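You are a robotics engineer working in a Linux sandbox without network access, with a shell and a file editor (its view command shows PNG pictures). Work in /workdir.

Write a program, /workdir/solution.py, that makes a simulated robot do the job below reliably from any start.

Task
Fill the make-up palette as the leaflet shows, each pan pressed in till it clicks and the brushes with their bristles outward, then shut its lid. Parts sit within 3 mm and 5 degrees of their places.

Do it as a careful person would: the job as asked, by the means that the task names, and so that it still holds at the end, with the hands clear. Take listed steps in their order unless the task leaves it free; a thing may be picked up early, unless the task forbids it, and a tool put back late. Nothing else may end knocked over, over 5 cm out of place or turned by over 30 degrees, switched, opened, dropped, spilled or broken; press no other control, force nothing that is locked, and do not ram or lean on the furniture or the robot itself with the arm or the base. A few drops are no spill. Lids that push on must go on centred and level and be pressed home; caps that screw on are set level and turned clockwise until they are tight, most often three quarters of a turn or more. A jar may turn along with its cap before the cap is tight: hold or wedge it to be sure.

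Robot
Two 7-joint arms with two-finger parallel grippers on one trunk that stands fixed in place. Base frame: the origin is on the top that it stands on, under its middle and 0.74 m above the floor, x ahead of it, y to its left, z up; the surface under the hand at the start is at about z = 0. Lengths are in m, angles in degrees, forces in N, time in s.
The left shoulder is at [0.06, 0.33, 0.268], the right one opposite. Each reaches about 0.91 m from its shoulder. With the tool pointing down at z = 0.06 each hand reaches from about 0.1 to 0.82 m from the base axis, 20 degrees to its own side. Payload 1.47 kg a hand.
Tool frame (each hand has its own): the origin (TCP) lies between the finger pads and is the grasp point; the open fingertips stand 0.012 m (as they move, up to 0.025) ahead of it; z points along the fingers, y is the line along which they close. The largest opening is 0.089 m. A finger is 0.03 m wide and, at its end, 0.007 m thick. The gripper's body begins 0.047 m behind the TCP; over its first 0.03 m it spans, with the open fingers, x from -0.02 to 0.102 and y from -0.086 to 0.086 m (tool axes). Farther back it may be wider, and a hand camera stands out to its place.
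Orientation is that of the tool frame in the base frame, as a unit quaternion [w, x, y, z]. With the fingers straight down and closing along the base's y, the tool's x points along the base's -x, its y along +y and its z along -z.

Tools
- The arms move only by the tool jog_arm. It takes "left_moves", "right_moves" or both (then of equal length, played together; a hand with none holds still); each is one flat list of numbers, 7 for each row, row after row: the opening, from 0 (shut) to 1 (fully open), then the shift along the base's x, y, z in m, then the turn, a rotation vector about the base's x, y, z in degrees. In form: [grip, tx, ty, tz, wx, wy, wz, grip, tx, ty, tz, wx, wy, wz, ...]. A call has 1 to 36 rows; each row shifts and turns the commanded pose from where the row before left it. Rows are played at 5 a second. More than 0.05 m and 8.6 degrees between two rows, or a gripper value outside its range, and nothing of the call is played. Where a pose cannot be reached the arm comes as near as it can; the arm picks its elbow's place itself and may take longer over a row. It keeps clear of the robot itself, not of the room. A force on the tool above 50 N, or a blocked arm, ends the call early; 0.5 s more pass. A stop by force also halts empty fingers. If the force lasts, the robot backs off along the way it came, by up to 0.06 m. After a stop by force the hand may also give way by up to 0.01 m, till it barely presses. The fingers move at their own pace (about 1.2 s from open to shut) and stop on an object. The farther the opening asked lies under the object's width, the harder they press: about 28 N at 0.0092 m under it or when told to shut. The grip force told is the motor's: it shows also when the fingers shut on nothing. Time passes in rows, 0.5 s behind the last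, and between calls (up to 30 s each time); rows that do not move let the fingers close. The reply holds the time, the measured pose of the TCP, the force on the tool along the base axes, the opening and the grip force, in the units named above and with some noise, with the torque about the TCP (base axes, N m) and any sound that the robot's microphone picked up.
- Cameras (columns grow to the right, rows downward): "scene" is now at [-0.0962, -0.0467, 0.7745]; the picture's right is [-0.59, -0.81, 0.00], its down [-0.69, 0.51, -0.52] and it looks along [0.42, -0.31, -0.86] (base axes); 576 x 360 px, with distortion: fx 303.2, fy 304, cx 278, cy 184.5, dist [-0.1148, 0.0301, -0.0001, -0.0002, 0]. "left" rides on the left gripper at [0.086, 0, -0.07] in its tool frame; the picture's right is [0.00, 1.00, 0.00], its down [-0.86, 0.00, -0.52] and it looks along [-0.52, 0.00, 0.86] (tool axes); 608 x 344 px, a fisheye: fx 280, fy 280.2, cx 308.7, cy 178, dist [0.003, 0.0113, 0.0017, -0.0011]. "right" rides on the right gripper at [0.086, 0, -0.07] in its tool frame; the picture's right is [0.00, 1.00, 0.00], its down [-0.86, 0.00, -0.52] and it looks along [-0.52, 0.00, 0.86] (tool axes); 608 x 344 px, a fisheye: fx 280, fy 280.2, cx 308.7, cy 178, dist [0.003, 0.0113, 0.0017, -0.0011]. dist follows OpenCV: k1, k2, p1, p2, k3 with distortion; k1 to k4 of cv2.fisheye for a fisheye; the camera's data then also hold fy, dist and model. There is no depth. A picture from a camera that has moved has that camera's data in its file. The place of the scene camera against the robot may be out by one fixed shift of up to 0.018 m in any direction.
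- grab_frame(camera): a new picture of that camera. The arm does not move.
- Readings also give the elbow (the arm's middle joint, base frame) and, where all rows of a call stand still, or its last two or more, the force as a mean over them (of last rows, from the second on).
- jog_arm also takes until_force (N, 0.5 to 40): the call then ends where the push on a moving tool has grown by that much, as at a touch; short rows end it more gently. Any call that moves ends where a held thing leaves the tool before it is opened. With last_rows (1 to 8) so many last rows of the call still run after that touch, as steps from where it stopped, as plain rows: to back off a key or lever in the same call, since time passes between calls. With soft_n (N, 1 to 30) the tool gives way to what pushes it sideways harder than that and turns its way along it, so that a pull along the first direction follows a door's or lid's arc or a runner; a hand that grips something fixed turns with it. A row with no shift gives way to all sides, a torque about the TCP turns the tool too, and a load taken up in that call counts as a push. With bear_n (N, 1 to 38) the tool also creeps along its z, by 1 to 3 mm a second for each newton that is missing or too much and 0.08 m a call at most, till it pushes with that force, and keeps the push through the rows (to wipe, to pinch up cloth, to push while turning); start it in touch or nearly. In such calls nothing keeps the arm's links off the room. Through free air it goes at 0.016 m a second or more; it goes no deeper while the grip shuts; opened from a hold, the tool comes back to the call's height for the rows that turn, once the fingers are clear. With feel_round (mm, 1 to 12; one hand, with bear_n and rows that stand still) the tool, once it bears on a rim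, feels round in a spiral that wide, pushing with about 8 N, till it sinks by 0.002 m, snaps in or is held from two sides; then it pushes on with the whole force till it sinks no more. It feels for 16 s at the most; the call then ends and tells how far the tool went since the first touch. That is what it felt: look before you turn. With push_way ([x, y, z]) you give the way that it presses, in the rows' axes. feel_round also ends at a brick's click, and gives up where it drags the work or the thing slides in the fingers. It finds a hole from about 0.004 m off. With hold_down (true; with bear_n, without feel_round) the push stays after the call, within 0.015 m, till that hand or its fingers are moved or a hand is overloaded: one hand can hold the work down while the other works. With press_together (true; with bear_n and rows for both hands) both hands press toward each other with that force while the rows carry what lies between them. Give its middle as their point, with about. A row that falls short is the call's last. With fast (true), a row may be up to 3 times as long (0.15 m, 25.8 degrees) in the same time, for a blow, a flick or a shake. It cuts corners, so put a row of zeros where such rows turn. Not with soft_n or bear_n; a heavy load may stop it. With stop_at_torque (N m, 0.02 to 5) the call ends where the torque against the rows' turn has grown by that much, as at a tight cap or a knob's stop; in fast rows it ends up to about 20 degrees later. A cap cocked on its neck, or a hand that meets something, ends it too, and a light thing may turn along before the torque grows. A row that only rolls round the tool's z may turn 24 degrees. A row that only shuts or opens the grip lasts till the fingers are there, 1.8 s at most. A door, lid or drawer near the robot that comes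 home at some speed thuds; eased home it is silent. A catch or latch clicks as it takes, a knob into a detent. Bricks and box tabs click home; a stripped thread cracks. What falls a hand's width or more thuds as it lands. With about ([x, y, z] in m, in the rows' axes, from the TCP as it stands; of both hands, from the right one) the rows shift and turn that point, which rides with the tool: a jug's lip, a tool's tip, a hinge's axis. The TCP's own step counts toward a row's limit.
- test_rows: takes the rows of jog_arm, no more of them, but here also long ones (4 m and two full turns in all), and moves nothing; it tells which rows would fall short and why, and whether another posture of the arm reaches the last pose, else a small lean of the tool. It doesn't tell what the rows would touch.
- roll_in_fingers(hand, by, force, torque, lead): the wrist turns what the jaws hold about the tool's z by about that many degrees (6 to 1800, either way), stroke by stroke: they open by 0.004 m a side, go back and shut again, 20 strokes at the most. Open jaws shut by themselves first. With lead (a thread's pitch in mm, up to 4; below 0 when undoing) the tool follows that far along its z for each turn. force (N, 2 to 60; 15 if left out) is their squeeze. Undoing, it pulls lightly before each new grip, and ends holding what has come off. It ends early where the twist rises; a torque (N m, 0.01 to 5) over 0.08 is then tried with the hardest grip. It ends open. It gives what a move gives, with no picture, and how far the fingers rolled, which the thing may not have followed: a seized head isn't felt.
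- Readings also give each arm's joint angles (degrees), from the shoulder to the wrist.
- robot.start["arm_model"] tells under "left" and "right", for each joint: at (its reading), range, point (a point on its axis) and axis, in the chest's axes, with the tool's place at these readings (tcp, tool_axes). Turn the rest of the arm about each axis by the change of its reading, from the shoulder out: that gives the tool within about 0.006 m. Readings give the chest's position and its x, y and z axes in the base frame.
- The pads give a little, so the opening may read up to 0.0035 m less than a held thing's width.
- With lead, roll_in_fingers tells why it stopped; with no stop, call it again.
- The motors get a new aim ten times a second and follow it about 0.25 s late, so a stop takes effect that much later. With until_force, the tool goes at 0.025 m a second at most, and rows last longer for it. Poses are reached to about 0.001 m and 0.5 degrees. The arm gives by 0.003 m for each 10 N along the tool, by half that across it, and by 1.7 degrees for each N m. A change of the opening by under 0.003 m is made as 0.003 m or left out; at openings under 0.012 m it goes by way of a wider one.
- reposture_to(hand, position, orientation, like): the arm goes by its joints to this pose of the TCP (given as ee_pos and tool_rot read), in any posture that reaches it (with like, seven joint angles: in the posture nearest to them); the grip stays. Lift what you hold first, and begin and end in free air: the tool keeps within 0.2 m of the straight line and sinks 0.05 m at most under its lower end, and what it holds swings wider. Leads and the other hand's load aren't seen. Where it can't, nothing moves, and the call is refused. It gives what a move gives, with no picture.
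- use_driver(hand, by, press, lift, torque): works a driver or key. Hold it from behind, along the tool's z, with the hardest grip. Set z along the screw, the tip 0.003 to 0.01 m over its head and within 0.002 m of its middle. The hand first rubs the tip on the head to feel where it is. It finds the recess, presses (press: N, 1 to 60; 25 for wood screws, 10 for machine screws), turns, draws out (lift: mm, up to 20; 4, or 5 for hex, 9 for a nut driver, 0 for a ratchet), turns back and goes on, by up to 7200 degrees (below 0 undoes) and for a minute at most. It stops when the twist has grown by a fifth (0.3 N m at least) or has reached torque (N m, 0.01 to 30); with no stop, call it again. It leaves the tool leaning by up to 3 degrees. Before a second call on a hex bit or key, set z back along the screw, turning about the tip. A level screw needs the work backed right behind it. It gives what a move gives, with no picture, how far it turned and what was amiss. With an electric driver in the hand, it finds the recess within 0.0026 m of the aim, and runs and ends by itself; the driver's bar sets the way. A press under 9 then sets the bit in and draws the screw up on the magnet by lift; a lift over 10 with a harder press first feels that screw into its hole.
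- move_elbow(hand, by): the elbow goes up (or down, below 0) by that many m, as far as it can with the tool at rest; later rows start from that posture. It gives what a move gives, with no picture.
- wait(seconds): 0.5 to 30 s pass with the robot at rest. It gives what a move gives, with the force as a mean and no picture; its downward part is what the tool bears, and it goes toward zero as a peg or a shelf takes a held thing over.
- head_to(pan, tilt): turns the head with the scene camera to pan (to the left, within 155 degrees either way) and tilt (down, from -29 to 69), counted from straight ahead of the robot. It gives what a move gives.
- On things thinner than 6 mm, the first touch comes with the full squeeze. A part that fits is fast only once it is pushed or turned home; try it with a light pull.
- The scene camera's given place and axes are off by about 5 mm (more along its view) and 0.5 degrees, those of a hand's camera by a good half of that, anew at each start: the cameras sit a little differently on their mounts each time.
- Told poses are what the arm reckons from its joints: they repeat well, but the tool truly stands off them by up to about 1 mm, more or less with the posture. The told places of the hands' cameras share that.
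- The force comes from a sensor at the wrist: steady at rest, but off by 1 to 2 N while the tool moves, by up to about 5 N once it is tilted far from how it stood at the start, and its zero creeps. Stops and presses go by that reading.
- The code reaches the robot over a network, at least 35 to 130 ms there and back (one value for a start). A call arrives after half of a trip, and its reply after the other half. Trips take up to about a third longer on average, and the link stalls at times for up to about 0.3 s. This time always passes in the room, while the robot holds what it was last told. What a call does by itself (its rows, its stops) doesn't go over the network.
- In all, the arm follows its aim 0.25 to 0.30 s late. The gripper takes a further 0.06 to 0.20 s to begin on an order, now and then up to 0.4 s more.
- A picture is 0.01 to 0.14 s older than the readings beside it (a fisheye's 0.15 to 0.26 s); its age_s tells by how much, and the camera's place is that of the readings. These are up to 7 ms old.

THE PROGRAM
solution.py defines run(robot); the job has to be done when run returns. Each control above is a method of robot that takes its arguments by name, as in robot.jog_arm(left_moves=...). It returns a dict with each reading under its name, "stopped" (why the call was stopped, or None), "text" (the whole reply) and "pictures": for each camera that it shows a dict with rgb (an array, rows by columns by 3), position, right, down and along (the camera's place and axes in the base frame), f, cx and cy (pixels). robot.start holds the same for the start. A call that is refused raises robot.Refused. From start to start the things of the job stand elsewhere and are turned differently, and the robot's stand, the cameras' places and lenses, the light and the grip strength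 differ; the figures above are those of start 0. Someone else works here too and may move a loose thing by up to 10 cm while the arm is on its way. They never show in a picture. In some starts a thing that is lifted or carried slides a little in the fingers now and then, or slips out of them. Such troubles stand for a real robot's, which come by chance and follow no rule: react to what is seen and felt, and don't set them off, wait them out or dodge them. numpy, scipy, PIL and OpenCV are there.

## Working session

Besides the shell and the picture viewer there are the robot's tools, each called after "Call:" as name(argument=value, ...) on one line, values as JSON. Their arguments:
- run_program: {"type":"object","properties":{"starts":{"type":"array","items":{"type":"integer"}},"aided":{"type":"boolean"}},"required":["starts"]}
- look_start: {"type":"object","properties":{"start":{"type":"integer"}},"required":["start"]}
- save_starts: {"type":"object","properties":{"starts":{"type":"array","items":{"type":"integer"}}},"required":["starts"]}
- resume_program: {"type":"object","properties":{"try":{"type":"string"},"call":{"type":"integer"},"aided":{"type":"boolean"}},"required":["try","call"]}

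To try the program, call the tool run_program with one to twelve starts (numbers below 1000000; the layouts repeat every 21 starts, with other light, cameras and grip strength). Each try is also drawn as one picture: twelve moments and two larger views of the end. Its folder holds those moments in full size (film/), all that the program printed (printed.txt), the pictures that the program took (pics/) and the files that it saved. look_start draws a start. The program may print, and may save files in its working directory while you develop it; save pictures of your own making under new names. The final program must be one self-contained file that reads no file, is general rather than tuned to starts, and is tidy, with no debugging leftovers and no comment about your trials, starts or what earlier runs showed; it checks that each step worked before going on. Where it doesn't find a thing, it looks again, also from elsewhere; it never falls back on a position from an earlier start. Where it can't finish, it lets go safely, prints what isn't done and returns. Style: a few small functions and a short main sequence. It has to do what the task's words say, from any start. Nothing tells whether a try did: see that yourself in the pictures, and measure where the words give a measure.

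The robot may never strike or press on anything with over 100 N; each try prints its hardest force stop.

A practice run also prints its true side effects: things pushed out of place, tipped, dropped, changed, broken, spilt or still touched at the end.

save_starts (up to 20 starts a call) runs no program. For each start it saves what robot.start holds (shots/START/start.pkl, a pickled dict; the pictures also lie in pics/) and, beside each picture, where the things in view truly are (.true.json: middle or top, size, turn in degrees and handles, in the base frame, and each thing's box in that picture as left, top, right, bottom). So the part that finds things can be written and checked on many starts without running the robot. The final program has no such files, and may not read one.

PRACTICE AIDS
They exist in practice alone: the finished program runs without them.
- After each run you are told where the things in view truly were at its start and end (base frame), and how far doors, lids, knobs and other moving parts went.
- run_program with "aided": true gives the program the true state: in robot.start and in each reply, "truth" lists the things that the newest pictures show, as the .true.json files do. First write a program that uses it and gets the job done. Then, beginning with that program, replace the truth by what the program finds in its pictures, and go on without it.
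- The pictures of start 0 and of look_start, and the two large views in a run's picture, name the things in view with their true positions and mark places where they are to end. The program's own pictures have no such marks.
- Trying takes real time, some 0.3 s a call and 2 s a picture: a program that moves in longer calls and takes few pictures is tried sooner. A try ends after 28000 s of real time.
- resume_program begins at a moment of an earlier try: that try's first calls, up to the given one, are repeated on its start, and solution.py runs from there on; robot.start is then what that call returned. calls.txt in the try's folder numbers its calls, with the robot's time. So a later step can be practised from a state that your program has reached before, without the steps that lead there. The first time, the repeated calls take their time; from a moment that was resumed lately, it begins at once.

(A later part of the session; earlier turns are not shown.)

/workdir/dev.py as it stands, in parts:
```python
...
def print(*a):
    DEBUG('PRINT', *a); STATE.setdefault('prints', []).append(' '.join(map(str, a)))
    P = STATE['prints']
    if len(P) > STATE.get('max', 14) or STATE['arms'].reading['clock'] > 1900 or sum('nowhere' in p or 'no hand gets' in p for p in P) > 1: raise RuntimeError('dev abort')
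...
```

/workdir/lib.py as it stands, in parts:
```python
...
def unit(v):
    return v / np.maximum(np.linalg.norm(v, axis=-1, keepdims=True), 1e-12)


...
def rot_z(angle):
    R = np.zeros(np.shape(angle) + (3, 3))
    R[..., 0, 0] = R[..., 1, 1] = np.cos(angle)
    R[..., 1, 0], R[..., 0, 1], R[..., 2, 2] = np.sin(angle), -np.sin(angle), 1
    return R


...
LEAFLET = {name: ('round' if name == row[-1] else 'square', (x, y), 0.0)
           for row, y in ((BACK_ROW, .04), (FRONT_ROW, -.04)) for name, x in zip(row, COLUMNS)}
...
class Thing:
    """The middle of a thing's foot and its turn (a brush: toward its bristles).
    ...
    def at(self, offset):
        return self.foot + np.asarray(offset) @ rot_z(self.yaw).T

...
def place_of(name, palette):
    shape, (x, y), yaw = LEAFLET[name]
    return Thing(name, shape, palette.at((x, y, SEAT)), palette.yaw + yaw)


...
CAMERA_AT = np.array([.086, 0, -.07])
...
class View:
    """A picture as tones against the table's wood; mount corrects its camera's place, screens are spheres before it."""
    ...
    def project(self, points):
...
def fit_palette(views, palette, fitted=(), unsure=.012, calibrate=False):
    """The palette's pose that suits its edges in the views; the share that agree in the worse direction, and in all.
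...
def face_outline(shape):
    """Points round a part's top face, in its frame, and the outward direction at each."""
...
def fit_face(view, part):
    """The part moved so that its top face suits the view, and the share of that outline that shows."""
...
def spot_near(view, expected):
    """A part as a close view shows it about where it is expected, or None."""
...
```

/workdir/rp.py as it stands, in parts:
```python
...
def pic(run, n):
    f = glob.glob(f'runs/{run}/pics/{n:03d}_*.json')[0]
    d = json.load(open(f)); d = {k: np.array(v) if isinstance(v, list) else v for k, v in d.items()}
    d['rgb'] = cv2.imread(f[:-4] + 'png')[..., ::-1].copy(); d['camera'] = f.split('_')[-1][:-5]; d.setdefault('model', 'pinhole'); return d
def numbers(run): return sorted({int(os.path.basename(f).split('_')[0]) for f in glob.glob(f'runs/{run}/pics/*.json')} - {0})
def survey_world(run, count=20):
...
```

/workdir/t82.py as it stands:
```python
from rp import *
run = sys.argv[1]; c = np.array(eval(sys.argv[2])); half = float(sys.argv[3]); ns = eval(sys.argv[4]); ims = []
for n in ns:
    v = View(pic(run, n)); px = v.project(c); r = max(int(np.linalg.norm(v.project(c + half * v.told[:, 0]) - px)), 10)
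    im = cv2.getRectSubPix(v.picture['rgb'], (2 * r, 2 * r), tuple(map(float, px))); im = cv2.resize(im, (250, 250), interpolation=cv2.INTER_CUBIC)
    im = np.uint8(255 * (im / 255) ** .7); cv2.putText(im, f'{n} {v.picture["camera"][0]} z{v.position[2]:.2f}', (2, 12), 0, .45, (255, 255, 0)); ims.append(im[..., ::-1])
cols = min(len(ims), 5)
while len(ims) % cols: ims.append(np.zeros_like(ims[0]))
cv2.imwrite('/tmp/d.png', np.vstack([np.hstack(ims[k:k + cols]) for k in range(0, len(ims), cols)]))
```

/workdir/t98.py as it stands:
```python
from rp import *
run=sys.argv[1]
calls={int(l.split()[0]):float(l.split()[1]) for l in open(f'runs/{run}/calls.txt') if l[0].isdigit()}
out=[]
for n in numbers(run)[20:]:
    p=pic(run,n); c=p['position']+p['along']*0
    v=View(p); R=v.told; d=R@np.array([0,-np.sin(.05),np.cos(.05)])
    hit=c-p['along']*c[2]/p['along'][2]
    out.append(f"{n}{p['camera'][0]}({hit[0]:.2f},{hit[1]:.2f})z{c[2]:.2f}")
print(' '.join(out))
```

```bash
cd /workdir; cat src/d_arm.py src/e_view.py src/f_find.py; python3 t98.py 045_start80; tail -75 runs/045_start80/calls.txt | cut -c1-110
```

```text
# ---------------------------------------------------------------- moving

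STIFFNESS = 1400
# An arm that presses down gives way outward, by this share of its reach for each metre that it is told to go on.
SPLAY = .57


def hops(hand, a, b):
    """Cut a straight joint move into pieces in which the tool stays near a straight line."""
    for count in itertools.count(int(max(abs(b - a)[:6].max() / 1.4, abs(b - a)[6] / 2.8)) + 1):
        tcp = link_frames(hand, np.linspace(a, b, 8 * count + 1))[0][:, 7]
        pieces = [tcp[i:i + 9] for i in range(0, 8 * count, 8)]
        if all(np.linalg.norm(p - np.linspace(p[0], p[-1], 9), axis=1).max() < .12
               and min(p[0, 2], p[-1, 2]) - p[:, 2].min() < .025 for p in pieces):
            return np.linspace(a, b, count + 1)[1:]


@dataclass
class Held:
    """A part in a hand: the grip that took it, its foot and spheres in the tool frame, and the way back."""
    take: 'Grip'
    foot: np.ndarray
    spheres: list
    way_back: list


class Arms:
    """Both arms: one works while the other stays parked."""

    def __init__(self, robot, world):
        self.robot, self.world, self.reading = robot, world, {}
        self.opening = {hand: MAX_OPENING for hand in HANDS}
        self.retreat = {hand: [] for hand in HANDS}
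        self.refused = []
        self.held = None
        self.sounds = 0
        self.mount = {camera: np.zeros(6) for camera in (*HANDS, 'scene')}
        self.note(robot.start)

    def note(self, reply):
        self.reading = reply
        self.sounds += any(word in str(reply.get('heard')) for word in ('snap', 'click'))
        for hand in HANDS:
            angles = JOINT_SIGN[hand] * np.array(reply[hand + '_joint angles']) + JOINT_ZERO
            self.world.posture[hand] = np.radians(angles)
        if self.held and (self.width(self.held.take.hand) < .005 or 'left the tool' in str(reply.get('stopped'))):
            take, self.held = self.held.take, None
            p, R = self.pose(take.hand)
            self.world.last_seen, self.retreat[take.hand] = p, [(p + .015 * Z - .02 * R[:, 2], R)]
            raise Failed(f'{take.part.name} slipped out')
        return reply

    def pose(self, hand):
        w, *xyz = self.reading[hand + '_tool_rot']
        return np.array(self.reading[hand + '_ee_pos']), Rotation.from_quat([*xyz, w]).as_matrix()

    def width(self, hand):
        return self.reading[hand + '_width']

    def jog(self, hand, poses=(), opening=None, step=.04, **stops):
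        """Move the TCP straight through poses; with none, only the fingers move."""
        if opening is not None:
            self.opening[hand] = opening
        moves = [] if poses else [np.zeros(6)]
        for (p0, R0), (p1, R1) in itertools.pairwise([self.pose(hand), *poses]):
            turn = Rotation.from_matrix(R1 @ R0.T).as_rotvec(degrees=True)
            count = int(max(np.linalg.norm(p1 - p0) / step, np.linalg.norm(turn) / 8)) + 1
            moves += [np.r_[p1 - p0, turn] / count] * count
        rows = [[self.opening[hand] / MAX_OPENING, *move.tolist()] for move in moves]
        for start in range(0, len(rows), 36):
            try:
                reply = self.note(self.robot.jog_arm(**{hand + '_moves': sum(rows[start:start + 36], [])}, **stops))
            except self.robot.Refused as reason:
                raise Failed(reason) from None
            if reply['stopped']:
                break
        return reply

    def check_way(self, hand, poses, skip):
        """Make sure that the whole arm would stay clear if it were jogged through poses; gives the last posture."""
        track = follow(hand, self.world.posture[hand][None], poses)[:, 0]
        spare = self.world.clearance(hand, track, hand_spheres(self.width(hand)), skip, self.world.posture)
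        if (spare.min(0) < -self.world.slack - (.004, .003, .006, .002, .006)).any() or not within_range(track).all():
            self.world.shunned.append(track[-1])
            raise Failed(f'the way of the {hand} arm is not clear')
        return track[-1]

    def glide(self, hand, poses, skip, **stops):
        """Jog through poses along a checked way, and see that the hand has got there or met the force asked."""
        last = self.check_way(hand, poses, skip)
        reply = self.jog(hand, poses, **stops)
        if not (stops and reply['stopped']) and np.linalg.norm(self.pose(hand)[0] - poses[-1][0]) > .004:
            self.world.shunned.append(last)
            raise Failed(f'the {hand} arm fell short')
        return reply

    def touch(self, hand, pose, force):
        """Lower the tool slowly past a pose, until it meets that force; how far above the pose it rests."""
        p, R = pose
        beyond = (.004 + force / STIFFNESS) * (Z + SPLAY * (p - BASE[hand]) * (1, 1, 0) * (force > 10))
        self.jog(hand, [(p + .008 * Z, R), pose, (p - beyond, R)], step=.002, until_force=force)
        return self.pose(hand)[0][2] - p[2]

    def nearest(self, hand, poses):
        p, R = self.pose(hand)
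        return np.argmin([np.linalg.norm(point - p) + .05 * np.linalg.norm(axes - R) for point, axes in poses])

    def retrace(self, hand, poses, opening=None):
        """Jog on through poses from the one that is nearest."""
        self.jog(hand, poses[self.nearest(hand, poses):], opening)

    def back_off(self, hand, opening=None):
        """Go back the way that the hand has come down."""
        poses, self.retreat[hand] = self.retreat[hand], []
        if poses:
            self.retrace(hand, poses, opening)

    def hop(self, hand, q):
        """Go straight by the joints to a posture; tells whether the arm has got there."""
        p, R = tool_pose(hand, q)
        x, y, z, w = Rotation.from_matrix(R).as_quat()
        start, like = self.world.posture[hand], (np.degrees(q) - JOINT_ZERO) * JOINT_SIGN[hand]
        try:
            reply = self.note(self.robot.reposture_to(hand=hand, position=p.tolist(),
                                                      orientation=[w, x, y, z], like=like.tolist()))
        except self.robot.Refused:
            self.refused.append((start, q))
            return False
        self.world.trail[hand].append(start)
        if reply['stopped']:
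            raise Failed(reply['stopped'])
        origins = link_frames(hand, [q, self.world.posture[hand]])[0]
        return abs(origins[0] - origins[1]).max() < .04 and abs(self.world.posture[hand] - q).max() < .6

    def travel(self, hand, goal):
        """Go by the joints to a posture, around everything known; plan anew where the arm strays or refuses."""
        self.refused = []
        self.world.shunned.append(goal)
        for _ in range(3):
            path = self.world.route(hand, goal, hand_spheres(self.width(hand)), self.refused)
            if path is None:
                break
            if all(self.hop(hand, q) for a, b in itertools.pairwise(path) for q in hops(hand, a, b)):
                self.world.shunned.pop()
                return
        raise Failed(f'the {hand} arm found no way')

    def parked(self, hand):
        return abs(self.world.posture[hand] - PARK[hand])[:6].max() < .15

    def park(self, hand):
        if not self.parked(hand):
            self.travel(hand, np.r_[PARK[hand][:6], self.world.posture[hand][6]])

    def go(self, hand, goal, opening=None):
        """Park the other arm and travel with the fingers a little open, then set them to an opening."""
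        self.park(HANDS[hand == 'left'])
        opening = self.width(hand) if opening is None else opening
        if abs(max(opening, .018) - self.width(hand)) > .002:
            self.jog(hand, opening=max(opening, .018))
        self.travel(hand, goal)
        if opening < .01:
            self.jog(hand, opening=opening)

    def look(self, camera):
        """A picture, once the arms have come to rest."""
        self.note(self.robot.wait(seconds=.6))
        screens = []
        if camera in HANDS:
            p, R = self.pose(camera)
            spheres = np.vstack([hand_spheres(self.width(camera)), *(self.held.spheres if self.held else [])])
            screens = np.c_[p + spheres[:, :3] @ R.T, spheres[:, 3]][spheres[:, 2] > -.06]
        return View(self.robot.grab_frame(camera=camera)['pictures'][camera], self.mount[camera], screens)


# ---------------------------------------------------------------- pictures

LEAFLET_SLOPE = 3.0
CAMERA_AT = np.array([.086, 0, -.07])
# Logarithms of red, green and blue to lightness, saturation and hue; the wood's grain leaves the hue alone.
TONE = np.float32([(.3, .5, .2), (.45, .44, -.89), (.89, -1.34, .45)])


class View:
    """A picture as tones against the table's wood; mount corrects its camera's place, screens are spheres before it."""

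    def __init__(self, picture, mount=np.zeros(6), screens=()):
        self.picture, self.mount, self.screens = picture, mount, list(screens)
        self.told = np.array([picture[axis] for axis in ('right', 'down', 'along')]).T
        self.rgb = cv2.GaussianBlur(np.float32(picture['rgb']), (0, 0), .7)
        tone = np.log(self.rgb + 8) @ TONE.T
        smooth, lit = cv2.GaussianBlur(tone, (0, 0), 1.3), self.rgb[..., 0] > 45
        warm = smooth[lit & (smooth[..., 1] > .14)]
        counts, *edges = np.histogram2d(warm[:, 1], warm[:, 2], 50, ((.1, .6), (-.25, .25)), weights=warm[:, 1] ** 2)
        peak = np.unravel_index(ndimage.gaussian_filter(counts, 1.5).argmax(), counts.shape)
        usual = np.median(warm[np.hypot(warm[:, 1] - edges[0][peak[0]], warm[:, 2] - edges[1][peak[1]]) < .06], 0)
        self.tone, smooth = tone - usual, smooth - usual
        self.level = float(np.exp(usual[0]))
        self.wood = np.uint8(lit & (smooth[..., 0] > -.7) & (abs(smooth[..., 1]) < .17) & (abs(smooth[..., 2]) < .035))

    @property
    def position(self):
        return self.picture['position'] + self.told @ self.mount[:3]

    def project(self, points):
        lens = self.picture
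        x, y, z = np.moveaxis((points - self.position) @ self.told @ rot(self.mount[3:]), -1, 0)
        k, radius = lens['dist'], np.hypot(x, y) + 1e-9
        angle = np.arctan2(radius, z)
        if lens['model'] == 'fisheye':
            bent = angle * np.polyval([*k[::-1], 1], np.minimum(angle, 1.5) ** 2)
        else:
            slope = np.tan(np.minimum(angle, 1.1))
            bent = slope * np.polyval([k[4], k[1], k[0], 1], slope ** 2)
        return np.stack([lens['cx'] + lens['f'] * bent * x / radius, lens['cy'] + lens['fy'] * bent * y / radius], -1)

    def covers(self, pixels, border=1):
        return ((pixels > border) & (pixels < np.array(self.wood.shape[::-1]) - 1 - border)).all(-1)

    def hides(self, points, screens=()):
        """Which points lie behind the gripper, or behind further spheres."""
        spheres = np.reshape([*self.screens, *screens], (-1, 4))
        centres = spheres[:, :3] - self.position
        along = unit(points - self.position) @ centres.T
        return (((centres ** 2).sum(1) - along ** 2 < (1.25 * spheres[:, 3] + .002) ** 2) & (along > 0)).any(1)

    def sample(self, image, points):
        return pixels_at(image, self.project(points))


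def pixels_at(image, pixels):
    """The image at fractional pixels; zero outside it."""
    values = cv2.remap(image, np.float32(pixels).reshape(len(pixels), -1, 2), None, cv2.INTER_LINEAR)
    return values.reshape(pixels.shape[:-1] + image.shape[2:])


def find_wall(views, way, needed):
    """How far the table's wood reaches in a direction, where it meets a wall: the farthest that so many views show."""
    table, ends = grid(np.array([-.08, -1.1, 0]), .004, (250, 330, 1))[:, :, 0], []
    for view in views:
        wood = ndimage.binary_opening(view.sample(view.wood, table), np.ones((5, 5)))
        farthest = np.where(wood, table @ way, 0).max(abs(way).argmax())
        if farthest.max() > .3:
            ends.append(np.percentile(farthest[farthest > .3], 90))
    if len(ends) < needed:
        raise Failed('the table is not in view')
    return sorted(ends)[-needed]


def find_heights(views):
    """How high things may stand: all is free from the lowest point up through which the table has been seen."""
    tops, hidden = grid(GRID_CORNER, GRID_STEP, (*GRID_SHAPE[:2], 1))[:, :, 0], np.ones(GRID_SHAPE[:2], bool)
    insides = [cv2.distanceTransform(view.wood, cv2.DIST_L2, 3) for view in views]
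    for _ in range(GRID_SHAPE[2]):
        for view, inside in zip(views, insides):
            points, margin = tops[hidden], .007 if view.picture['model'] == 'fisheye' else .03
            needed = margin * view.picture['f'] / np.linalg.norm(points - view.position, axis=-1)
            hidden[hidden] = view.sample(inside, points) <= np.maximum(needed, 4)
        tops[hidden, 2] += GRID_STEP
    heights = ndimage.grey_closing(tops[..., 2], 2)
    leaflets = ndimage.binary_dilation(ndimage.binary_opening(heights > .3, np.ones((9, 15))), iterations=8)
    for row in range(1, len(heights)):
        slope = np.where(leaflets[row] & (heights[row - 1] < .3), LEAFLET_SLOPE * GRID_STEP, np.inf)
        heights[row] = np.minimum(heights[row], heights[row - 1] + slope)
    return heights


# ---------------------------------------------------------------- finding the palette

MOUNT_DOUBT = np.array([.002, .002, .004, .005, .005, .005])
BLOOM = -.15
REACHES = np.array([.012, .008, .005, .003, .003, .0015])


def rectangle(half, spacing):
    """Points along a rectangle's sides and the outward direction at each."""
    points, outward = [], []
    for way, side in itertools.product((0, 1), (-1, 1)):
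        length = half[1 - way] - spacing
        for along in np.linspace(-length, length, int(2 * length / spacing) + 1):
            outward.append(side * (X, Y)[way])
            points.append(outward[-1] * half[way] + along * (Y, X)[way])
    return np.array(points), np.array(outward)


def seek_edges(view, points, ways, reach, clear):
    """The first clear edge in the picture, going each way across each point: pixels, normals and contrast."""
    pixels = view.project(points)
    normals = unit(view.project(points + 1e-3 * np.cross(Z, ways)) - pixels) @ [[0, 1], [-1, 0]]
    spans = ((view.project(points + reach * ways) - pixels) * normals).sum(1, keepdims=True) + 1
    steps = np.arange(-1, 1.001, .25 / np.ceil(spans.max() + 1)) * np.ceil(spans.max() + 1)
    profile = pixels_at(view.rgb, pixels[:, None] + steps[:, None] * normals[:, None])
    change = np.linalg.norm(profile[:, 8:] - profile[:, :-8], axis=2) / view.level
    peaks = change * (change == ndimage.maximum_filter1d(change, 7)) * (abs(steps[4:-4]) < spans - .25)
    first = (peaks >= clear * peaks.max(1, keepdims=True)).argmax(1)
    contrast = peaks[np.arange(len(first)), first]
    weight = np.maximum(change - .75 * contrast[:, None], 1e-9) * (abs(np.arange(change.shape[1]) - first[:, None]) < 5)
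    pixels = pixels + (weight @ steps[4:-4] / weight.sum(1))[:, None] * normals
    return pixels, normals, contrast * view.covers(pixels, 4)


def soften(errors, scale):
    """Errors for a fit in which the far-off ones count little."""
    return scale * np.arcsinh(errors / scale)


def palette_edges(view, palette, fitted, reach):
    """Points in sight on the deck's outline and the fitted parts, in the palette's frame, and the edges seen there."""
    points, outward = rectangle(PALETTE_SIZE / 2, .003)
    points[:, 2] = PALETTE_SIZE[2]
    to_camera = (view.position - palette.foot) @ rot_z(palette.yaw) - points
    screens = [sphere for name in fitted for sphere in place_of(name, palette).spheres()]
    side_hidden = (to_camera * outward).sum(1) < .1 * to_camera[:, 2]
    lines = [(points, outward, side_hidden & ~view.hides(palette.at(points), screens), np.full(len(points), .3))]
    for name in fitted:
        place = place_of(name, replace(palette, foot=np.zeros(3), yaw=0))
        points, outward = face_outline(place.shape)
        points = place.at(points)
        lines.append((points, outward @ rot_z(place.yaw).T, ~view.hides(palette.at(points)), np.full(len(points), .5)))
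    points, outward, seen, clear = (np.concatenate(column) for column in zip(*lines))
    to_camera = (view.position - palette.foot) @ rot_z(palette.yaw) - points
    seen &= view.covers(view.project(palette.at(points)), 6) & (abs((to_camera * outward).sum(1)) < to_camera[:, 2])
    clear = clear[:, None] if reach < .004 else 1
    edges = seek_edges(view, palette.at(points), outward @ rot_z(palette.yaw).T, reach, clear)
    return [values[seen] for values in (points, outward, *edges)]


def fit_palette(views, palette, fitted=(), unsure=.012, calibrate=False):
    """The palette's pose that suits its edges in the views; the share that agree in the worse direction, and in all.

    The given pose may be off by about unsure. With calibrate, the views, all of one camera, get that camera's true
    mount. Without, the height is left a little free, which takes up what is amiss in the camera's."""
    def moved(values):
        foot = np.r_[palette.foot[:2] + values[:2], 0 if calibrate else values[3]]
        return replace(palette, foot=foot, yaw=palette.yaw + values[2])

    def errors(values):
        for view in views * calibrate:
            view.mount = values[3:]
        return np.concatenate([((view.project(moved(values).at(points)) - pixels) * normals).sum(1) - BLOOM
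                               for view, (points, _, pixels, normals, _) in zip(views, edges)])

    values = np.r_[0, 0, 0, views[0].mount if calibrate else 0]
    doubt = np.r_[unsure * np.array([1, 1, 12]), MOUNT_DOUBT if calibrate else .001]
    for reach in REACHES[REACHES < 4 * unsure]:
        edges = [palette_edges(view, moved(values), fitted, reach) for view in views]
        found = np.concatenate([edge[4] for edge in edges]) > FAINT
        values = least_squares(lambda v: np.r_[soften(errors(v), 150 * reach) * found, v / doubt],
                               values, x_scale=.01).x
    tolerance = .4 + .0005 * views[0].picture['f'] / np.linalg.norm(views[0].position - palette.foot)
    agree, ways = found & (abs(errors(values)) < tolerance), abs(np.concatenate([edge[1] for edge in edges])[:, :2])
    return moved(values), ((agree @ ways + 4) / (ways.sum(0) + 4)).min(), (agree.sum() + 4) / (len(agree) + 4)


def spot_palette(views, wall):
    """The palette roughly: a dark rectangle of its size in the wood; its hinge may be on either side. Or None."""
    step = .004
    table = grid(np.array([-.05, wall, PALETTE_SIZE[2] / 2]), step, (170, 300, 1))[:, :, 0]
    wood = np.any([view.sample(view.wood, table) for view in views], 0)
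    dark = np.any([view.sample(view.tone, table)[..., 0] < -.5 for view in views], 0) & ~wood
    patch, found = grid(np.array([-.16, -.16, 0]), step, (81, 81, 1))[:, :, 0], []
    for yaw in np.radians(np.arange(0, 180, 3)):
        beyond = np.concatenate([side * (patch @ rot_z(yaw))[..., :2] - PALETTE_SIZE[:2] / 2 for side in (-1, 1)], 2)
        strips = [(beyond.argmax(2) == side) & (abs(beyond.max(2) - .009) < .005) for side in range(4)]
        inside = beyond.max(2) < 0
        score = mean_over(inside, ~wood) ** 6 * np.minimum(2 * mean_over(inside, dark), 1) ** 3
        score *= np.prod([mean_over(strip, wood) for strip in strips], 0)
        found.append((score.max(), yaw, table.reshape(-1, 3)[score.argmax()]))
    score, yaw, middle = max(found, key=lambda best: best[0])
    return Thing('palette', 'palette', middle * (1, 1, 0), yaw) if score > .15 else None


def mean_over(mask, image):
    return cv2.filter2D(np.float32(image), -1, np.float32(mask / mask.sum()))


def hinge_signs(views, palette):
    """How well the golden knuckles show where the hinge should be, and the wood paler behind the lid."""
    hinge, axes = lid_frame(palette, LID_OPEN)
    knuckles = palette.at(HINGE + np.outer([-.08, -.07, -.06, .06, .07, .08], X))
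    plate = hinge + grid(np.array([-.1, -.12, LID_DEPTH]), .01, (21, 11, 1))[:, :, 0] @ axes.T
    behind = [view.sample(view.tone, plate)[view.sample(view.wood, plate) > 0, 1] for view in views]
    golden = np.mean([view.sample(view.tone, knuckles)[:, 1] for view in views])
    return golden - 2 * np.concatenate([[0], *behind]).mean()


def edge_strength(view, points, ways):
    """How clearly edges run through points in these ways, up to a limit; middling where they are out of sight."""
    pixels = view.project(points)
    across = 1.5 * unit(view.project(points + 1e-3 * ways) - pixels) @ [[0, 1], [-1, 0]]
    change = np.linalg.norm(pixels_at(view.tone, pixels + across) - pixels_at(view.tone, pixels - across), axis=1)
    return np.where(view.covers(pixels, 4) & ~view.hides(points), np.minimum(change, .15), .05).mean()


def find_lid(views, palette, expected):
    """The angle at which the rims of the lid's walls suit the views; it is likely to be near the expected one."""
    points, outward = rectangle(np.array([PALETTE_SIZE[0], LID_LENGTH]) / 2, .004)
    points, ways = points[points[:, 1] < .04] - LID_LENGTH / 2 * Y, np.cross(Z, outward[points[:, 1] < .04])

    def worth(angle):
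        hinge, axes = lid_frame(palette, angle)
        return np.mean([edge_strength(view, hinge + (points + depth * Z) @ axes.T, ways @ axes.T)
                        for view in views for depth in (0, LID_DEPTH)]) - .02 * abs(angle - expected)

    angle = max(np.radians(np.arange(45, 141)), key=worth)
    return LID_OPEN if angle > LID_OPEN - .2 else angle
121r(0.05,-0.51)z0.21 126r(0.28,-0.37)z0.28 129r(0.16,-0.37)z0.28 134r(0.04,-0.51)z0.21 141r(0.27,-0.34)z0.16 150r(0.27,-0.30)z0.21 160l(0.21,-0.09)z0.17 167l(0.26,-0.34)z0.12 172l(0.26,-0.34)z0.12 183l(0.21,-0.09)z0.17 191r(0.28,-0.37)z0.28 194r(0.16,-0.36)z0.28 202l(0.20,-0.11)z0.20 209l(0.26,-0.35)z0.14 216l(0.26,-0.35)z0.14 224l(0.26,-0.32)z0.18 232r(0.27,-0.37)z0.30 235r(0.16,-0.36)z0.28 240r(0.33,-0.66)z0.20 246r(0.26,-0.38)z0.16 256r(0.26,-0.35)z0.21 265l(0.30,-0.21)z0.20 271l(0.26,-0.40)z0.15 277l(0.26,-0.40)z0.15 286l(0.30,-0.22)z0.20 294r(0.27,-0.34)z0.30 298r(0.16,-0.39)z0.28 302r(0.30,-0.22)z0.21 309r(0.26,-0.34)z0.16 318r(0.26,-0.37)z0.21 323r(0.27,-0.35)z0.30 326r(0.16,-0.34)z0.28 342r(0.27,-0.35)z0.30 345r(0.16,-0.34)z0.28 349r(0.38,-0.28)z0.17 359r(0.21,-0.11)z0.17 376r(0.27,-0.35)z0.30 380r(0.16,-0.39)z0.28 383r(0.21,-0.10)z0.20 390r(0.26,-0.39)z0.15 399r(0.26,-0.42)z0.20 403r(0.40,-0.67)z0.17 410r(0.26,-0.45)z0.12 418r(0.25,-0.48)z0.18 423r(0.35,-0.49)z0.20 433r(0.49,-0.62)z0.20 437r(0.46,-0.61)z0.17 447r(0.38,-0.59)z0.17 450r(0.40,-0.60)z0.21 456r(0.18,-0.30)z0.16 465r(0.18,-0.27)z0.21 477r(0.31,-0.37)z0.28 482r(0.19,-0.36)z0.28 489r(0.41,-0.12)z0.20 496r(0.20,-0.29)z0.17 505r(0.20,-0.32)z0.21 510r(0.13,-0.67)z0.20 516r(0.20,-0.32)z0.17 525r(0.20,-0.36)z0.21 531r(0.18,-0.70)z0.20 539r(0.20,-0.36)z0.17 547r(0.21,-0.39)z0.21 553r(0.45,-0.19)z0.15 561r(0.21,-0.44)z0.10 570r(0.21,-0.39)z0.16 575r(0.13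,-0.20)z0.20 581r(0.19,-0.51)z0.16 590r(0.21,-0.49)z0.21 598l(0.32,-0.07)z0.18 601l(0.32,-0.08)z0.17 607l(0.25,-0.35)z0.12 613l(0.25,-0.35)z0.12 625l(0.24,-0.31)z0.18 633r(0.23,-0.61)z0.20 640r(0.25,-0.42)z0.15 651r(0.25,-0.45)z0.20 655r(0.30,-0.36)z0.28 658r(0.19,-0.37)z0.28 670r(0.30,-0.35)z0.28 673r(0.18,-0.36)z0.28
552 983.3 s wait
553 983.3 s grab_frame
554 986.1 s jog_arm
555 989.2 s jog_arm
556 990.6 s jog_arm
557 991.8 s jog_arm
558 992.9 s wait
559 992.9 s grab_frame
560 995.8 s jog_arm
561 999.1 s jog_arm
562 1000.1 s jog_arm
563 1000.9 s jog_arm
564 1002.0 s jog_arm
565 1005.0 s jog_arm
566 1007.2 s jog_arm
567 1010.3 s jog_arm
568 1011.6 s jog_arm
569 1012.8 s wait
570 1012.8 s grab_frame
571 1014.5 s reposture_to
572 1016.5 s reposture_to
573 1019.3 s reposture_to
574 1020.4 s jog_arm
575 1023.0 s reposture_to
576 1024.8 s reposture_to
577 1025.9 s wait
578 1026.0 s grab_frame
579 1029.9 s jog_arm
580 1032.0 s jog_arm
581 1039.8 s jog_arm
582 1042.6 s jog_arm
583 1043.5 s jog_arm
584 1044.7 s wait
585 1044.7 s grab_frame
586 1047.5 s jog_arm
587 1048.5 s jog_arm
588 1049.4 s jog_arm
589 1050.6 s jog_arm
590 1053.2 s jog_arm
591 1055.5 s jog_arm
592 1058.0 s jog_arm
593 1059.4 s jog_arm
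594 1060.5 s wait
595 1060.6 s grab_frame
596 1063.7 s reposture_to
597 1066.5 s reposture_to
598 1067.6 s wait
599 1067.7 s grab_frame
600 1070.8 s reposture_to
601 1071.9 s wait
602 1072.0 s grab_frame
603 1073.9 s jog_arm
604 1076.4 s reposture_to
605 1078.8 s reposture_to
606 1080.9 s jog_arm
607 1082.5 s jog_arm
608 1084.9 s jog_arm
609 1086.3 s jog_arm
610 1087.0 s jog_arm
611 1088.3 s reposture_to
612 1089.5 s reposture_to
613 1090.6 s wait
614 1090.7 s grab_frame
615 1093.7 s reposture_to
616 1094.9 s wait
617 1094.9 s grab_frame
618 1098.6 s jog_arm
619 1102.0 s reposture_to
620 1103.0 s reposture_to
621 1104.2 s jog_arm
622 1108.3 s jog_arm
623 1110.5 s jog_arm
624 1111.4 s jog_arm
625 1113.6 s reposture_to
626 1115.6 s reposture_to
```

```bash
cd /workdir; python3 t82.py 045_start80 "[.245,-.44,.013]" .075 "[640,651,655,658,670,673]"; python3 t82.py 045_start80 "[.23,-.62,.01]" .075 "[633]" >/dev/null; cp /tmp/d.png /tmp/e.png; python3 t82.py 045_start80 "[.245,-.44,.013]" .075 "[590,640,651,655,658,670,673]"; python3 - <<'E'
from rp import *
ims=[pic('045_start80',n)['rgb'][...,::-1] for n in (633,640,651,655)]
cv2.imwrite('/tmp/f.png',np.vstack([np.hstack(ims[:2]),np.hstack(ims[2:])]))
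print(numbers('045_start80')[-12:])
E
grep -n "" runs/045_start80/calls.txt | sed -n '628,700p' | cut -d: -f2 | tr '\n' ';'
```

```text
[598, 601, 607, 613, 625, 633, 640, 651, 655, 658, 670, 673]
```

View /tmp/f.png

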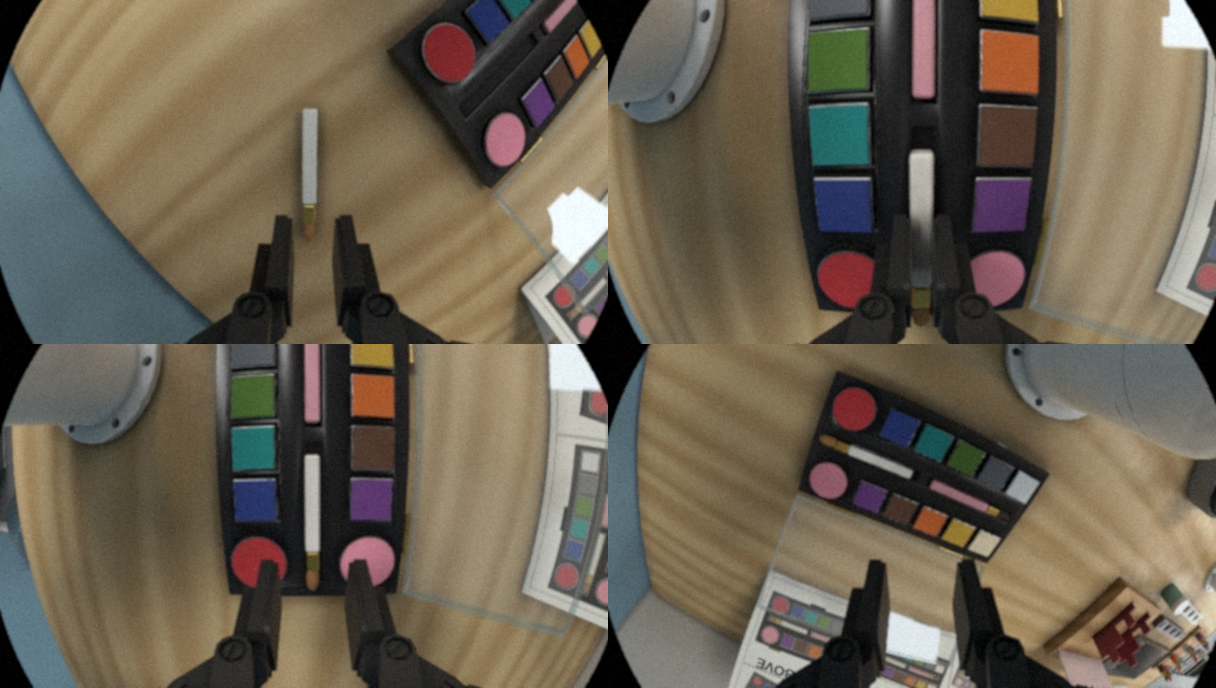

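```bash
cd /workdir; cat > t99.py <<'E'
from rp import *
run='045_start80'
w,mount=survey_world(run)
print(w.palette, w.parts['white brush'], mount)
V=lambda n:(lambda p:View(p,mount[p['camera']]))(pic(run,n))
v=V(633); part=spot_near(v,w.parts['white brush']); print(part, fit_face(v,part)[1])
pans=[n for n in LEAFLET if 'brush' not in n]
P0=Thing('p','palette',np.array([.243,-.386,0]),np.radians(-86))
for n in (625,640,651,655,658):
    v=V(n); P,worst,al=fit_palette([v],P0,pans+['pink brush'],.003); print(n,P.foot.round(4),np.degrees(P.yaw).round(1),round(worst,2),round(al,2))
    for name in ('pink brush','white brush'):
        q=spot_near(v,place_of(name,P))
        if q: print('   ',name,((q.foot-P.foot)@rot_z(P.yaw)*1e3).round(1))
        q,s=fit_face(v,place_of(name,P)); print('   ff',name,((q.foot-P.foot)@rot_z(P.yaw)*1e3).round(1),s)
E
python3 t99.py; sed -n '628,700p' runs/045_start80/calls.txt | tr '\n' ';'; cat src/g_plan.py
```

```text
Thing(name='palette', shape='palette', foot=array([ 0.21895288, -0.3980882 ,  0.        ]), yaw=np.float64(4.671408174867556), stray=False, flipped=False) Thing(name='white brush', shape='brush', foot=array([ 0.22502131, -0.61177109,  0.        ]), yaw=np.float64(5.599008046674859), stray=False, flipped=False) {'left': array([ 0.00053239,  0.00025133, -0.00165629, -0.00027889, -0.00245865,
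        0.00424638]), 'right': array([-0.00186489, -0.00273412, -0.00189719, -0.00100945,  0.00120463,
        0.00441993])}
Thing(name='white brush', shape='brush', foot=array([ 0.22569648, -0.61171417,  0.        ]), yaw=np.float64(5.59433132564375), stray=False, flipped=False) 1.0
625 [ 0.2454 -0.3908 -0.0007] -85.6 0.62 0.72
    pink brush [-61.1  -0.5   0.7]
   ff pink brush [-59.   -0.5   8. ] 1.0
   ff white brush [57.9  0.8  8. ] 0.35714285714285715
640 [ 0.246  -0.3855  0.0007] -85.7 0.54 0.68
    pink brush [-26.1   0.   -0.7]
   ff pink brush [-58.5  -0.2   8. ] 0.6428571428571429
   ff white brush [55.1 -0.9  8. ] 0.5428571428571428
651 [ 0.2463 -0.3865  0.0004] -85.6 0.58 0.7
    pink brush [-19.8  -0.2  -0.4]
   ff pink brush [-58.2  -0.2   8. ] 0.7571428571428571
    white brush [64.1 -0.7 -0.4]
   ff white brush [58.3 -0.8  8. ] 0.8857142857142857
655 [ 0.2453 -0.3866  0.0006] -85.7 0.81 0.84
    pink brush [-61.1   3.2  -0.6]
   ff pink brush [-58.3   0.1   8. ] 1.0
    white brush [63.6  3.3 -0.6]
   ff white brush [56.3  0.1  8. ] 0.9285714285714286
658 [ 0.2463 -0.3862 -0.0004] -85.6 0.79 0.81
    pink brush [-60.5  -3.3   0.4]
   ff pink brush [-58.1  -0.5   8. ] 0.9571428571428572
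    white brush [63.8 -4.3  0.4]
   ff white brush [58.4 -1.3  8. ] 0.9142857142857143


# ---------------------------------------------------------------- choosing how to take hold

PLACING_LEANS = np.radians([0, 15, -15, 30, 45])
FETCHING_LEANS = np.radians([0, 15, -15, 30, -30, 45, 55, 65])
TIPPING_LEANS = np.radians(np.linspace(60, -30, 13))
# Ways to carry: steps back along the fingers, the lift beyond that, and the bulge away from the arm's base.
CARRIES = ((0, 0, 0), (0, .02, 0), (0, .02, .08), (2, 0, 0), (2, .06, 0), (2, .03, .08), (2, .12, .03), (2, .06, -.08),
           (2, .2, .08))
GRIP_HEIGHT = .0055
PLAY = .008
PINCH_OPENING = .04
# How far the palette may be drawn from where it was found.
LEEWAY = .03
HALF_TURNS, QUARTER_TURNS, ANY_TURNS = (np.radians(np.arange(0, 360, step)) for step in (180, 90, 15))
SQUARE_TURNS = {'square': QUARTER_TURNS, 'round': ANY_TURNS[::2], 'brush': HALF_TURNS, 'upended': HALF_TURNS}


@dataclass
class Grip:
    """How a hand gets at a part: the tool's turn against it, its lean, and the posture that it starts from."""
    part: Thing
    hand: str
    turn: float
    lean: float
    cost: float
    posture: np.ndarray


@dataclass
class Plan:
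    """The grips where a part lies and where it goes, and the TCP's poses from above the one to above the other."""
    take: Grip
    put: Grip
    carry: list

    @property
    def cost(self):
        return self.take.cost


def span(part, turn):
    """The part's width between fingers that are turned so against it."""
    return part.size[1] if part.shape == 'round' else abs(part.size[:2] * (np.sin(turn), np.cos(turn))).sum()


def grip_pose(part, turn, lean):
    """The TCP's pose where the pads hold the top of the part, their patch of contact over its middle."""
    R, side, slope = tool_axes(part.yaw + turn, lean), -1 if lean < 0 else 1, np.tan(abs(lean)) + 1e-6
    offset = min((part.size[2] - GRIP_HEIGHT) * (1 / slope - slope) / 3, PAD_HALF)
    corner = part.foot + GRIP_HEIGHT * Z + side * offset * rot_z(part.yaw + turn) @ X
    return corner - R @ (-side * PAD_HALF, 0, fingertip(span(part, turn))), R


def press_pose(part, turn, lean):
    """The TCP's pose where the shut fingertips bear on the middle of the part."""
    R = tool_axes(part.yaw + turn, lean)
    return part.at(part.size[2] * Z) - R @ (-np.sign(lean) * PAD_HALF, 0, fingertip(0)), R


def approach(pose):
    """From where the camera has a look, along the fingers and then straight down to the pose."""
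    p, R = pose
    return [(p + .015 * Z - back * R[:, 2], R) for back in (.06, .04, .02, 0)] + [pose]


def touched(*parts):
    """What the fingers may come close to when they hold a part."""
    return [part.name for part in parts] + ['palette'] * any(part.foot[2] > .004 for part in parts)


def grips(world, part, hand, lean, turns):
    """The ways in which a hand gets at a part, the best first."""
    found = []
    for turn in turns:
        gripper = hand_spheres(span(part, turn) + PLAY)
        way = world.reach(hand, approach(grip_pose(part, turn, lean)), gripper, touched(part))
        if way:
            found.append(Grip(part, hand, turn, lean, way[0] + 1.5 * abs(lean), way[1]))
    return sorted(found, key=lambda grip: grip.cost)


def carries(take, put):
    """Ways that keep a part level from above one grip to above another: round the arm's base, ever higher or wider."""
    down, into = (approach(grip_pose(grip.part, grip.turn, grip.lean))[2::-1] for grip in (take, put))
    base, R0, R1 = BASE[take.hand], down[0][1], into[0][1]
    for back, lift, bulge in CARRIES:
        p0, p1 = down[back][0], into[back][0]
        a, b = complex(*(p0 - base)[:2]), complex(*(p1 - base)[:2])
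        expected = np.angle(b / a) - (put.posture[6] - take.posture[6])
        turn = expected + wrap(Rotation.from_matrix(R1 @ R0.T).as_rotvec()[2] - expected)
        shares = np.linspace(0, 1, int(max((1.3 * abs(b - a) + 2 * abs(bulge)) / .03, abs(turn) / .13)) + 2)
        track = a * (b / a) ** shares
        track += bulge * np.sin(np.pi * shares) * track / abs(track)
        across = [(base + (point.real, point.imag, max(p0[2], p1[2]) + lift), rot_z(share * turn) @ R0)
                  for point, share in zip(track, shares)]
        ups = np.arange(0, lift, .03)
        yield [*down[:back], *((p0 + up * Z, R0) for up in ups), *across,
               *((p1 + up * Z, R1) for up in ups[::-1]), *into[:back][::-1]]


def plan_transfer(world, takes, puts):
    """The plan that joins the best suited of these grips by a clear carry, or None."""
    pairs = [(take.cost + put.cost + .2 * abs(take.posture - put.posture) @ JOINT_WEIGHT, take, put)
             for take in takes for put in puts if take.part.shape != 'brush' or take.turn == put.turn]
    for _, take, put in sorted(pairs, key=lambda pair: pair[0])[:4]:
        down, into = (approach(grip_pose(grip.part, grip.turn, grip.lean)) for grip in (take, put))
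        gripper, skip = hand_spheres(span(take.part, take.turn) + PLAY), touched(take.part, put.part)
        load = np.vstack([gripper, take.part.spheres(*down[-1])]) + (0, 0, 0, .003)
        for carry in carries(take, put):
            if world.hand_fits(carry[1:-1] or carry, load, [take.part.name]) and (
                    way := world.reach(take.hand, down, gripper, skip, [*carry, *into])):
                return Plan(replace(take, cost=way[0] + 1.5 * abs(take.lean), posture=way[1]), put, carry)
    return None


def plan_fitting(world, part):
    """The best plan that takes a part straight to its place, or None."""
    place, plans, turns = place_of(part.name, world.palette), [], SQUARE_TURNS[part.shape]
    for lean, hand in itertools.product(PLACING_LEANS, HANDS[::-1]):
        takes = grips(world, part, hand, lean, turns)
        if takes and (plan := plan_transfer(world, takes, grips(world, place, hand, lean, turns))):
            plans.append(plan)
        if any(plan.cost < 1.8 + 1.5 * abs(lean) for plan in plans):
            break
    return min((plan for plan in plans if plan.cost < 5), key=lambda plan: plan.cost, default=None)


def plan_pressing(world, name):
    """The first good grip with which a hand gets at a part's place, else the best; or None."""
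    place, found = place_of(name, world.palette), []
    for lean, hand in itertools.product(PLACING_LEANS, HANDS):
        found += grips(world, place, hand, lean, SQUARE_TURNS[place.shape])
        if any(grip.cost < 2 for grip in found):
            break
    return min(found, key=lambda grip: grip.cost, default=None)


def plan_fetching(world, part):
    """Grips of any kind that get a part from where it lies, the best first."""
    found, square = [], SQUARE_TURNS[part.shape]
    for turns in (square, np.setdiff1d(ANY_TURNS, square))[:1 + (part.shape != 'brush')]:
        for lean in FETCHING_LEANS:
            found += [grip for hand in HANDS for grip in grips(world, part, hand, lean, turns)[:2]]
            if any(grip.cost < 2.5 for grip in found):
                return sorted(found, key=lambda grip: grip.cost)
    return sorted(found, key=lambda grip: grip.cost)


def tipping(part, turn, length, height):
    """For a quarter turn of a pan that is so long and high before the fingers: grip, arc in the air, and set-down."""
    yaw, axes = part.yaw + turn, [tool_axes(part.yaw + turn, lean) for lean in TIPPING_LEANS]
    corner = part.foot + GRIP_HEIGHT * Z - max(length / 2 - .02, -.007) * rot_z(yaw) @ X
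    p = corner - axes[0] @ (-PAD_HALF, 0, fingertip(span(part, turn)))
    middle = (part.foot + height / 2 * Z - p) @ axes[0]
    arc = [(part.foot + .038 * Z - R @ middle, R) for R in axes]
    return (p, axes[0]), arc, (part.foot + (length / 2 + .003) * Z - axes[-1] @ middle, axes[-1])


def tippings(part, turn):
    """The quarter turns that lay a pan on its other face; one lays an upended pan flat."""
    across, _, thick = SIZES[LEAFLET[part.name][0]]
    return [tipping(part, turn, *size) for size in ((across, thick), (thick, across))[part.shape == 'upended':]]


def plan_turning(world, part, turns=None):
    """The best grip that turns a pan over where it lies, or None."""
    found = []
    for hand, turn in itertools.product(HANDS, turns or SQUARE_TURNS[part.shape] + np.pi / 2):
        quarters, gripper = tippings(part, turn), hand_spheres(span(part, turn) + PLAY)
        onward = [pose for grip, arc, end in quarters for pose in (grip, *arc, end, *arc[::-1])]
        if way := world.reach(hand, approach(quarters[0][0]), gripper, [part.name], onward):
            found.append(Grip(part, hand, turn, TIPPING_LEANS[0], *way))
    return min((grip for grip in found if grip.cost < 6), key=lambda grip: grip.cost, default=None)


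def free_spots(world, part, apart):
    """Other places on the table with room for a part, the roomiest near the palette first."""
    spots = grid(np.array([.14, world.wall + .12, 0]), .02, (20, 45, 1)).reshape(-1, 3)
    room = world.elbow_room(part.name, spots)
    suits = (room > part.size[0] / 2 + .02) & (np.linalg.norm(spots - part.foot, axis=1) > .04)
    worth = np.where(suits, np.minimum(room, .08) - .1 * np.linalg.norm(spots - world.palette.foot, axis=1), -1)
    while worth.max() > -1:
        best = spots[worth.argmax()]
        yield best
        worth[np.linalg.norm(spots - best, axis=1) < apart] = -1


def plan_setting_down(world, take):
    """The plan that takes a part to a free spot from where it goes on to its place, or at least to one; or None."""
    options, part = [], take.part
    for spot in itertools.islice(free_spots(world, part, .07), 12):
        turned = (replace(part, foot=spot, yaw=part.yaw + turn) for turn in ANY_TURNS[::3])
        puts = [put for there in turned for put in grips(world, there, take.hand, take.lean, [take.turn])]
        if plan := plan_transfer(world, [take], puts):
            onward = plan_fitting(world.with_lid(LID_OPEN), plan.put.part)
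            options.append((plan.cost + (onward.cost if onward else 10), plan))
            if min(cost for cost, _ in options) < take.cost + 1.5 + .7 * len(options):
                break
    return min(options, key=lambda option: option[0])[1] if options else None


def plan_to_turning_place(world, takes):
    """The plan that takes a pan to a spot with the room for turning it over, or None."""
    part = takes[0].part
    for spot, yaw in itertools.product(free_spots(world, part, .035), ANY_TURNS[::2]):
        there = replace(part, foot=spot, yaw=yaw)
        turning = plan_turning(world.with_lid(LID_OPEN), there, [np.pi / 2])
        for take in takes if turning and turning.cost < 3.5 else ():
            puts = grips(world, there, take.hand, take.lean, take.turn + SQUARE_TURNS[part.shape])
            if (plan := plan_transfer(world, [take], puts)) and plan.cost < 4.5:
                return plan
    return None


def plan_aside(world, part):
    """The plan that takes a part, a stray also by its very top, to where it is easier to go on with; or None."""
    plans = []
    for higher in (0, .003)[:1 + part.stray]:
        takes = plan_fetching(world, replace(part, foot=part.foot + higher * Z))[:4]
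        if takes and part.flipped and (plan := plan_to_turning_place(world, takes)):
            return plan
        for plan in filter(None, (plan_setting_down(world, take) for take in takes)):
            if plan.cost < 4.5:
                return plan
            plans.append(plan)
    return min((plan for plan in plans if plan.cost < 8), key=lambda plan: plan.cost, default=None)


def plan_dragging(world, thing, shift):
    """The hand, its posture and its pressing pose for sliding a thing by a shift, with the thing and shift; or None."""
    skip = touched(thing) + world.fitted * (thing is world.palette)
    spot = replace(thing, foot=thing.foot + min(.008, thing.size[1] / 4) * unit(shift))
    presses = [(lean, *press_pose(spot, yaw - spot.yaw, lean)) for lean in FETCHING_LEANS for yaw in ANY_TURNS[::2]]
    options = [(1.5 * abs(lean), [*approach((p, R))[2:], (p + shift, R)], (p, R)) for lean, p, R in presses]
    way = best_way(world, options, 0, skip)
    return way and (*way, thing, shift)


def plan_shifting(world, name):
    """The plan that draws the palette, as far as it may go, from the arm's base that is nearest to a well; or None."""
    well = place_of(name, world.palette).foot * (1, 1, 0)
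    away = unit(min((well - base for base in BASE.values()), key=np.linalg.norm))
    shift = world.palette_home + LEEWAY * away - world.palette.foot
    return plan_dragging(world, world.palette, shift) if shift @ away > LEEWAY / 4 else None


def plan_freeing(world, part):
    """The plan that drags a part a short way, if it can be to more room and toward the palette; or None."""
    shifts = .05 * rot_z(ANY_TURNS[::2]) @ X
    ends = part.foot + shifts
    worth = np.minimum(world.elbow_room(part.name, ends), .04) - .3 * np.linalg.norm(ends - world.palette.foot, axis=1)
    return next(filter(None, (plan_dragging(world, part, shift) for shift in shifts[np.argsort(-worth)[:8]])), None)


def pinches():
    """The TCP's poses in the lid's frame that hold it: over its free edge, or by a side wall from the inside."""
    for side, flip in itertools.product((-1, 1), rot_z(HALF_TURNS)):
        for R in rot_z(np.radians([0, 30, -30])) @ [[-1, 0, 0], [0, 0, 1], [0, 1, 0]]:
            yield (side * .06, .014 - LID_LENGTH, LID_DEPTH / 2) - fingertip(LID_DEPTH) * R[:, 2], R @ flip
        for R in (rot(slant * X) @ [[0, -1, 0], [1, 0, 0], [0, 0, 1]] for slant in np.radians([-50, -62, -35])):
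            yield (side * .121, .025 - LID_LENGTH, .007) - R @ (-PAD_HALF, 0, fingertip(.003)), R @ flip


def pinch_poses(palette, start, end, pinch):
    """Up to the lid, along with it from one angle to the other, and off it."""
    frames = (lid_frame(palette, angle) for angle in np.linspace(start, end, int(abs(end - start) / .1) + 2))
    arc = [(hinge + axes @ pinch[0], axes @ pinch[1]) for hinge, axes in frames]
    before, after = ((p - .035 * R[:, 2], R) for p, R in (arc[0], arc[-1]))
    return [before, *arc, after]


def plan_pinching(world, start, end):
    """The hand, its posture and its pinch for turning the lid from one angle to another; or None."""
    options = [(0, pinch_poses(world.palette, start, end, pinch), pinch) for pinch in pinches()]
    return best_way(world, options, PINCH_OPENING, ['lid'])


def push_poses(palette, start, along, yaw, lean):
    """The shut fingertips from behind the raised lid along its arc until it nearly lies on the palette."""
    R, tips = tool_axes(palette.yaw + yaw, lean), []
    for angle in np.linspace(start + .3, .15, 16):
        hinge, axes = lid_frame(palette, angle)
        tips.append(hinge + axes @ (along, .025 - LID_LENGTH, LID_DEPTH))
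    return [(tip - fingertip(0) * R[:, 2], R) for tip in (tips[0] + .04 * Z, *tips)]


def best_way(world, options, opening, skip):
    """The cheapest of (extra cost, poses, key) for either hand: hand, first posture and key; or None."""
    ways = [(extra + way[0], hand, way[1], key) for extra, poses, key in options for hand in HANDS
            if (way := world.reach(hand, poses, hand_spheres(opening), skip))]
    return min(ways, key=lambda way: way[0])[1:] if ways else None
```

```bash
cd /workdir; cat > t100.py <<'E'
from rp import *
run='045_start80'
w,mount=survey_world(run)
V=lambda n:(lambda p:View(p,mount[p['camera']]))(pic(run,n))
def tcp(p):
    # camera axes in the tool frame
    right=np.array([0,1,0.]); down=unit(np.array([-.86,0,-.52])); along=np.cross(right,down)
    C=np.array([right,down,along]).T; T=np.array([p[a] for a in('right','down','along')]).T
    R=T@C.T; return p['position']-R@CAMERA_AT,R
ims=[]
pans=[n for n in LEAFLET if 'brush' not in n]
P0=Thing('p','palette',np.array([.246,-.386,0]),np.radians(-85.6))
for n in (633,640,651):
    v=V(n); p,R=tcp(v.picture); print(n,p.round(4),np.degrees(np.arcsin(R[2,0])).round(1))
    P=fit_palette([v],P0,pans+['pink brush'],.003)[0] if n>633 else P0
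    print('  tcp in palette',((p-P.foot)@rot_z(P.yaw)*1e3).round(1))
    im=cv2.resize(v.picture['rgb'][...,::-1],None,fx=3,fy=3,interpolation=cv2.INTER_CUBIC)
    th=place_of('white brush',P) if n>633 else spot_near(v,w.parts['white brush'])
    if n==640:
        th=replace(th,foot=th.foot+.015*Z)
    for q in v.project(th.at(face_outline('brush')[0])): cv2.circle(im,tuple(int(round(3*c+1)) for c in q),1,(0,0,255),-1)
    ims.append(im[200:1000,730:1130])
cv2.imwrite('/tmp/d.png',np.hstack(ims))
E
python3 t100.py; tail -75 runs/045_start80/calls.txt | head -1; wc -l runs/045_start80/calls.txt; grep -A45 '^66[0-9] ' runs/045_start80/calls.txt | head -3
```

```text
633 [ 0.2357 -0.6179  0.1072] 14.9
  tcp in palette [230.4 -28.  107.2]
640 [ 0.2492 -0.4456  0.0573] 14.6
  tcp in palette [60.2 -1.4 56.6]
651 [ 0.2507 -0.4606  0.1146] 15.3
  tcp in palette [ 74.2  -1.3 114.2]
552 983.3 s wait
626 runs/045_start80/calls.txt
```

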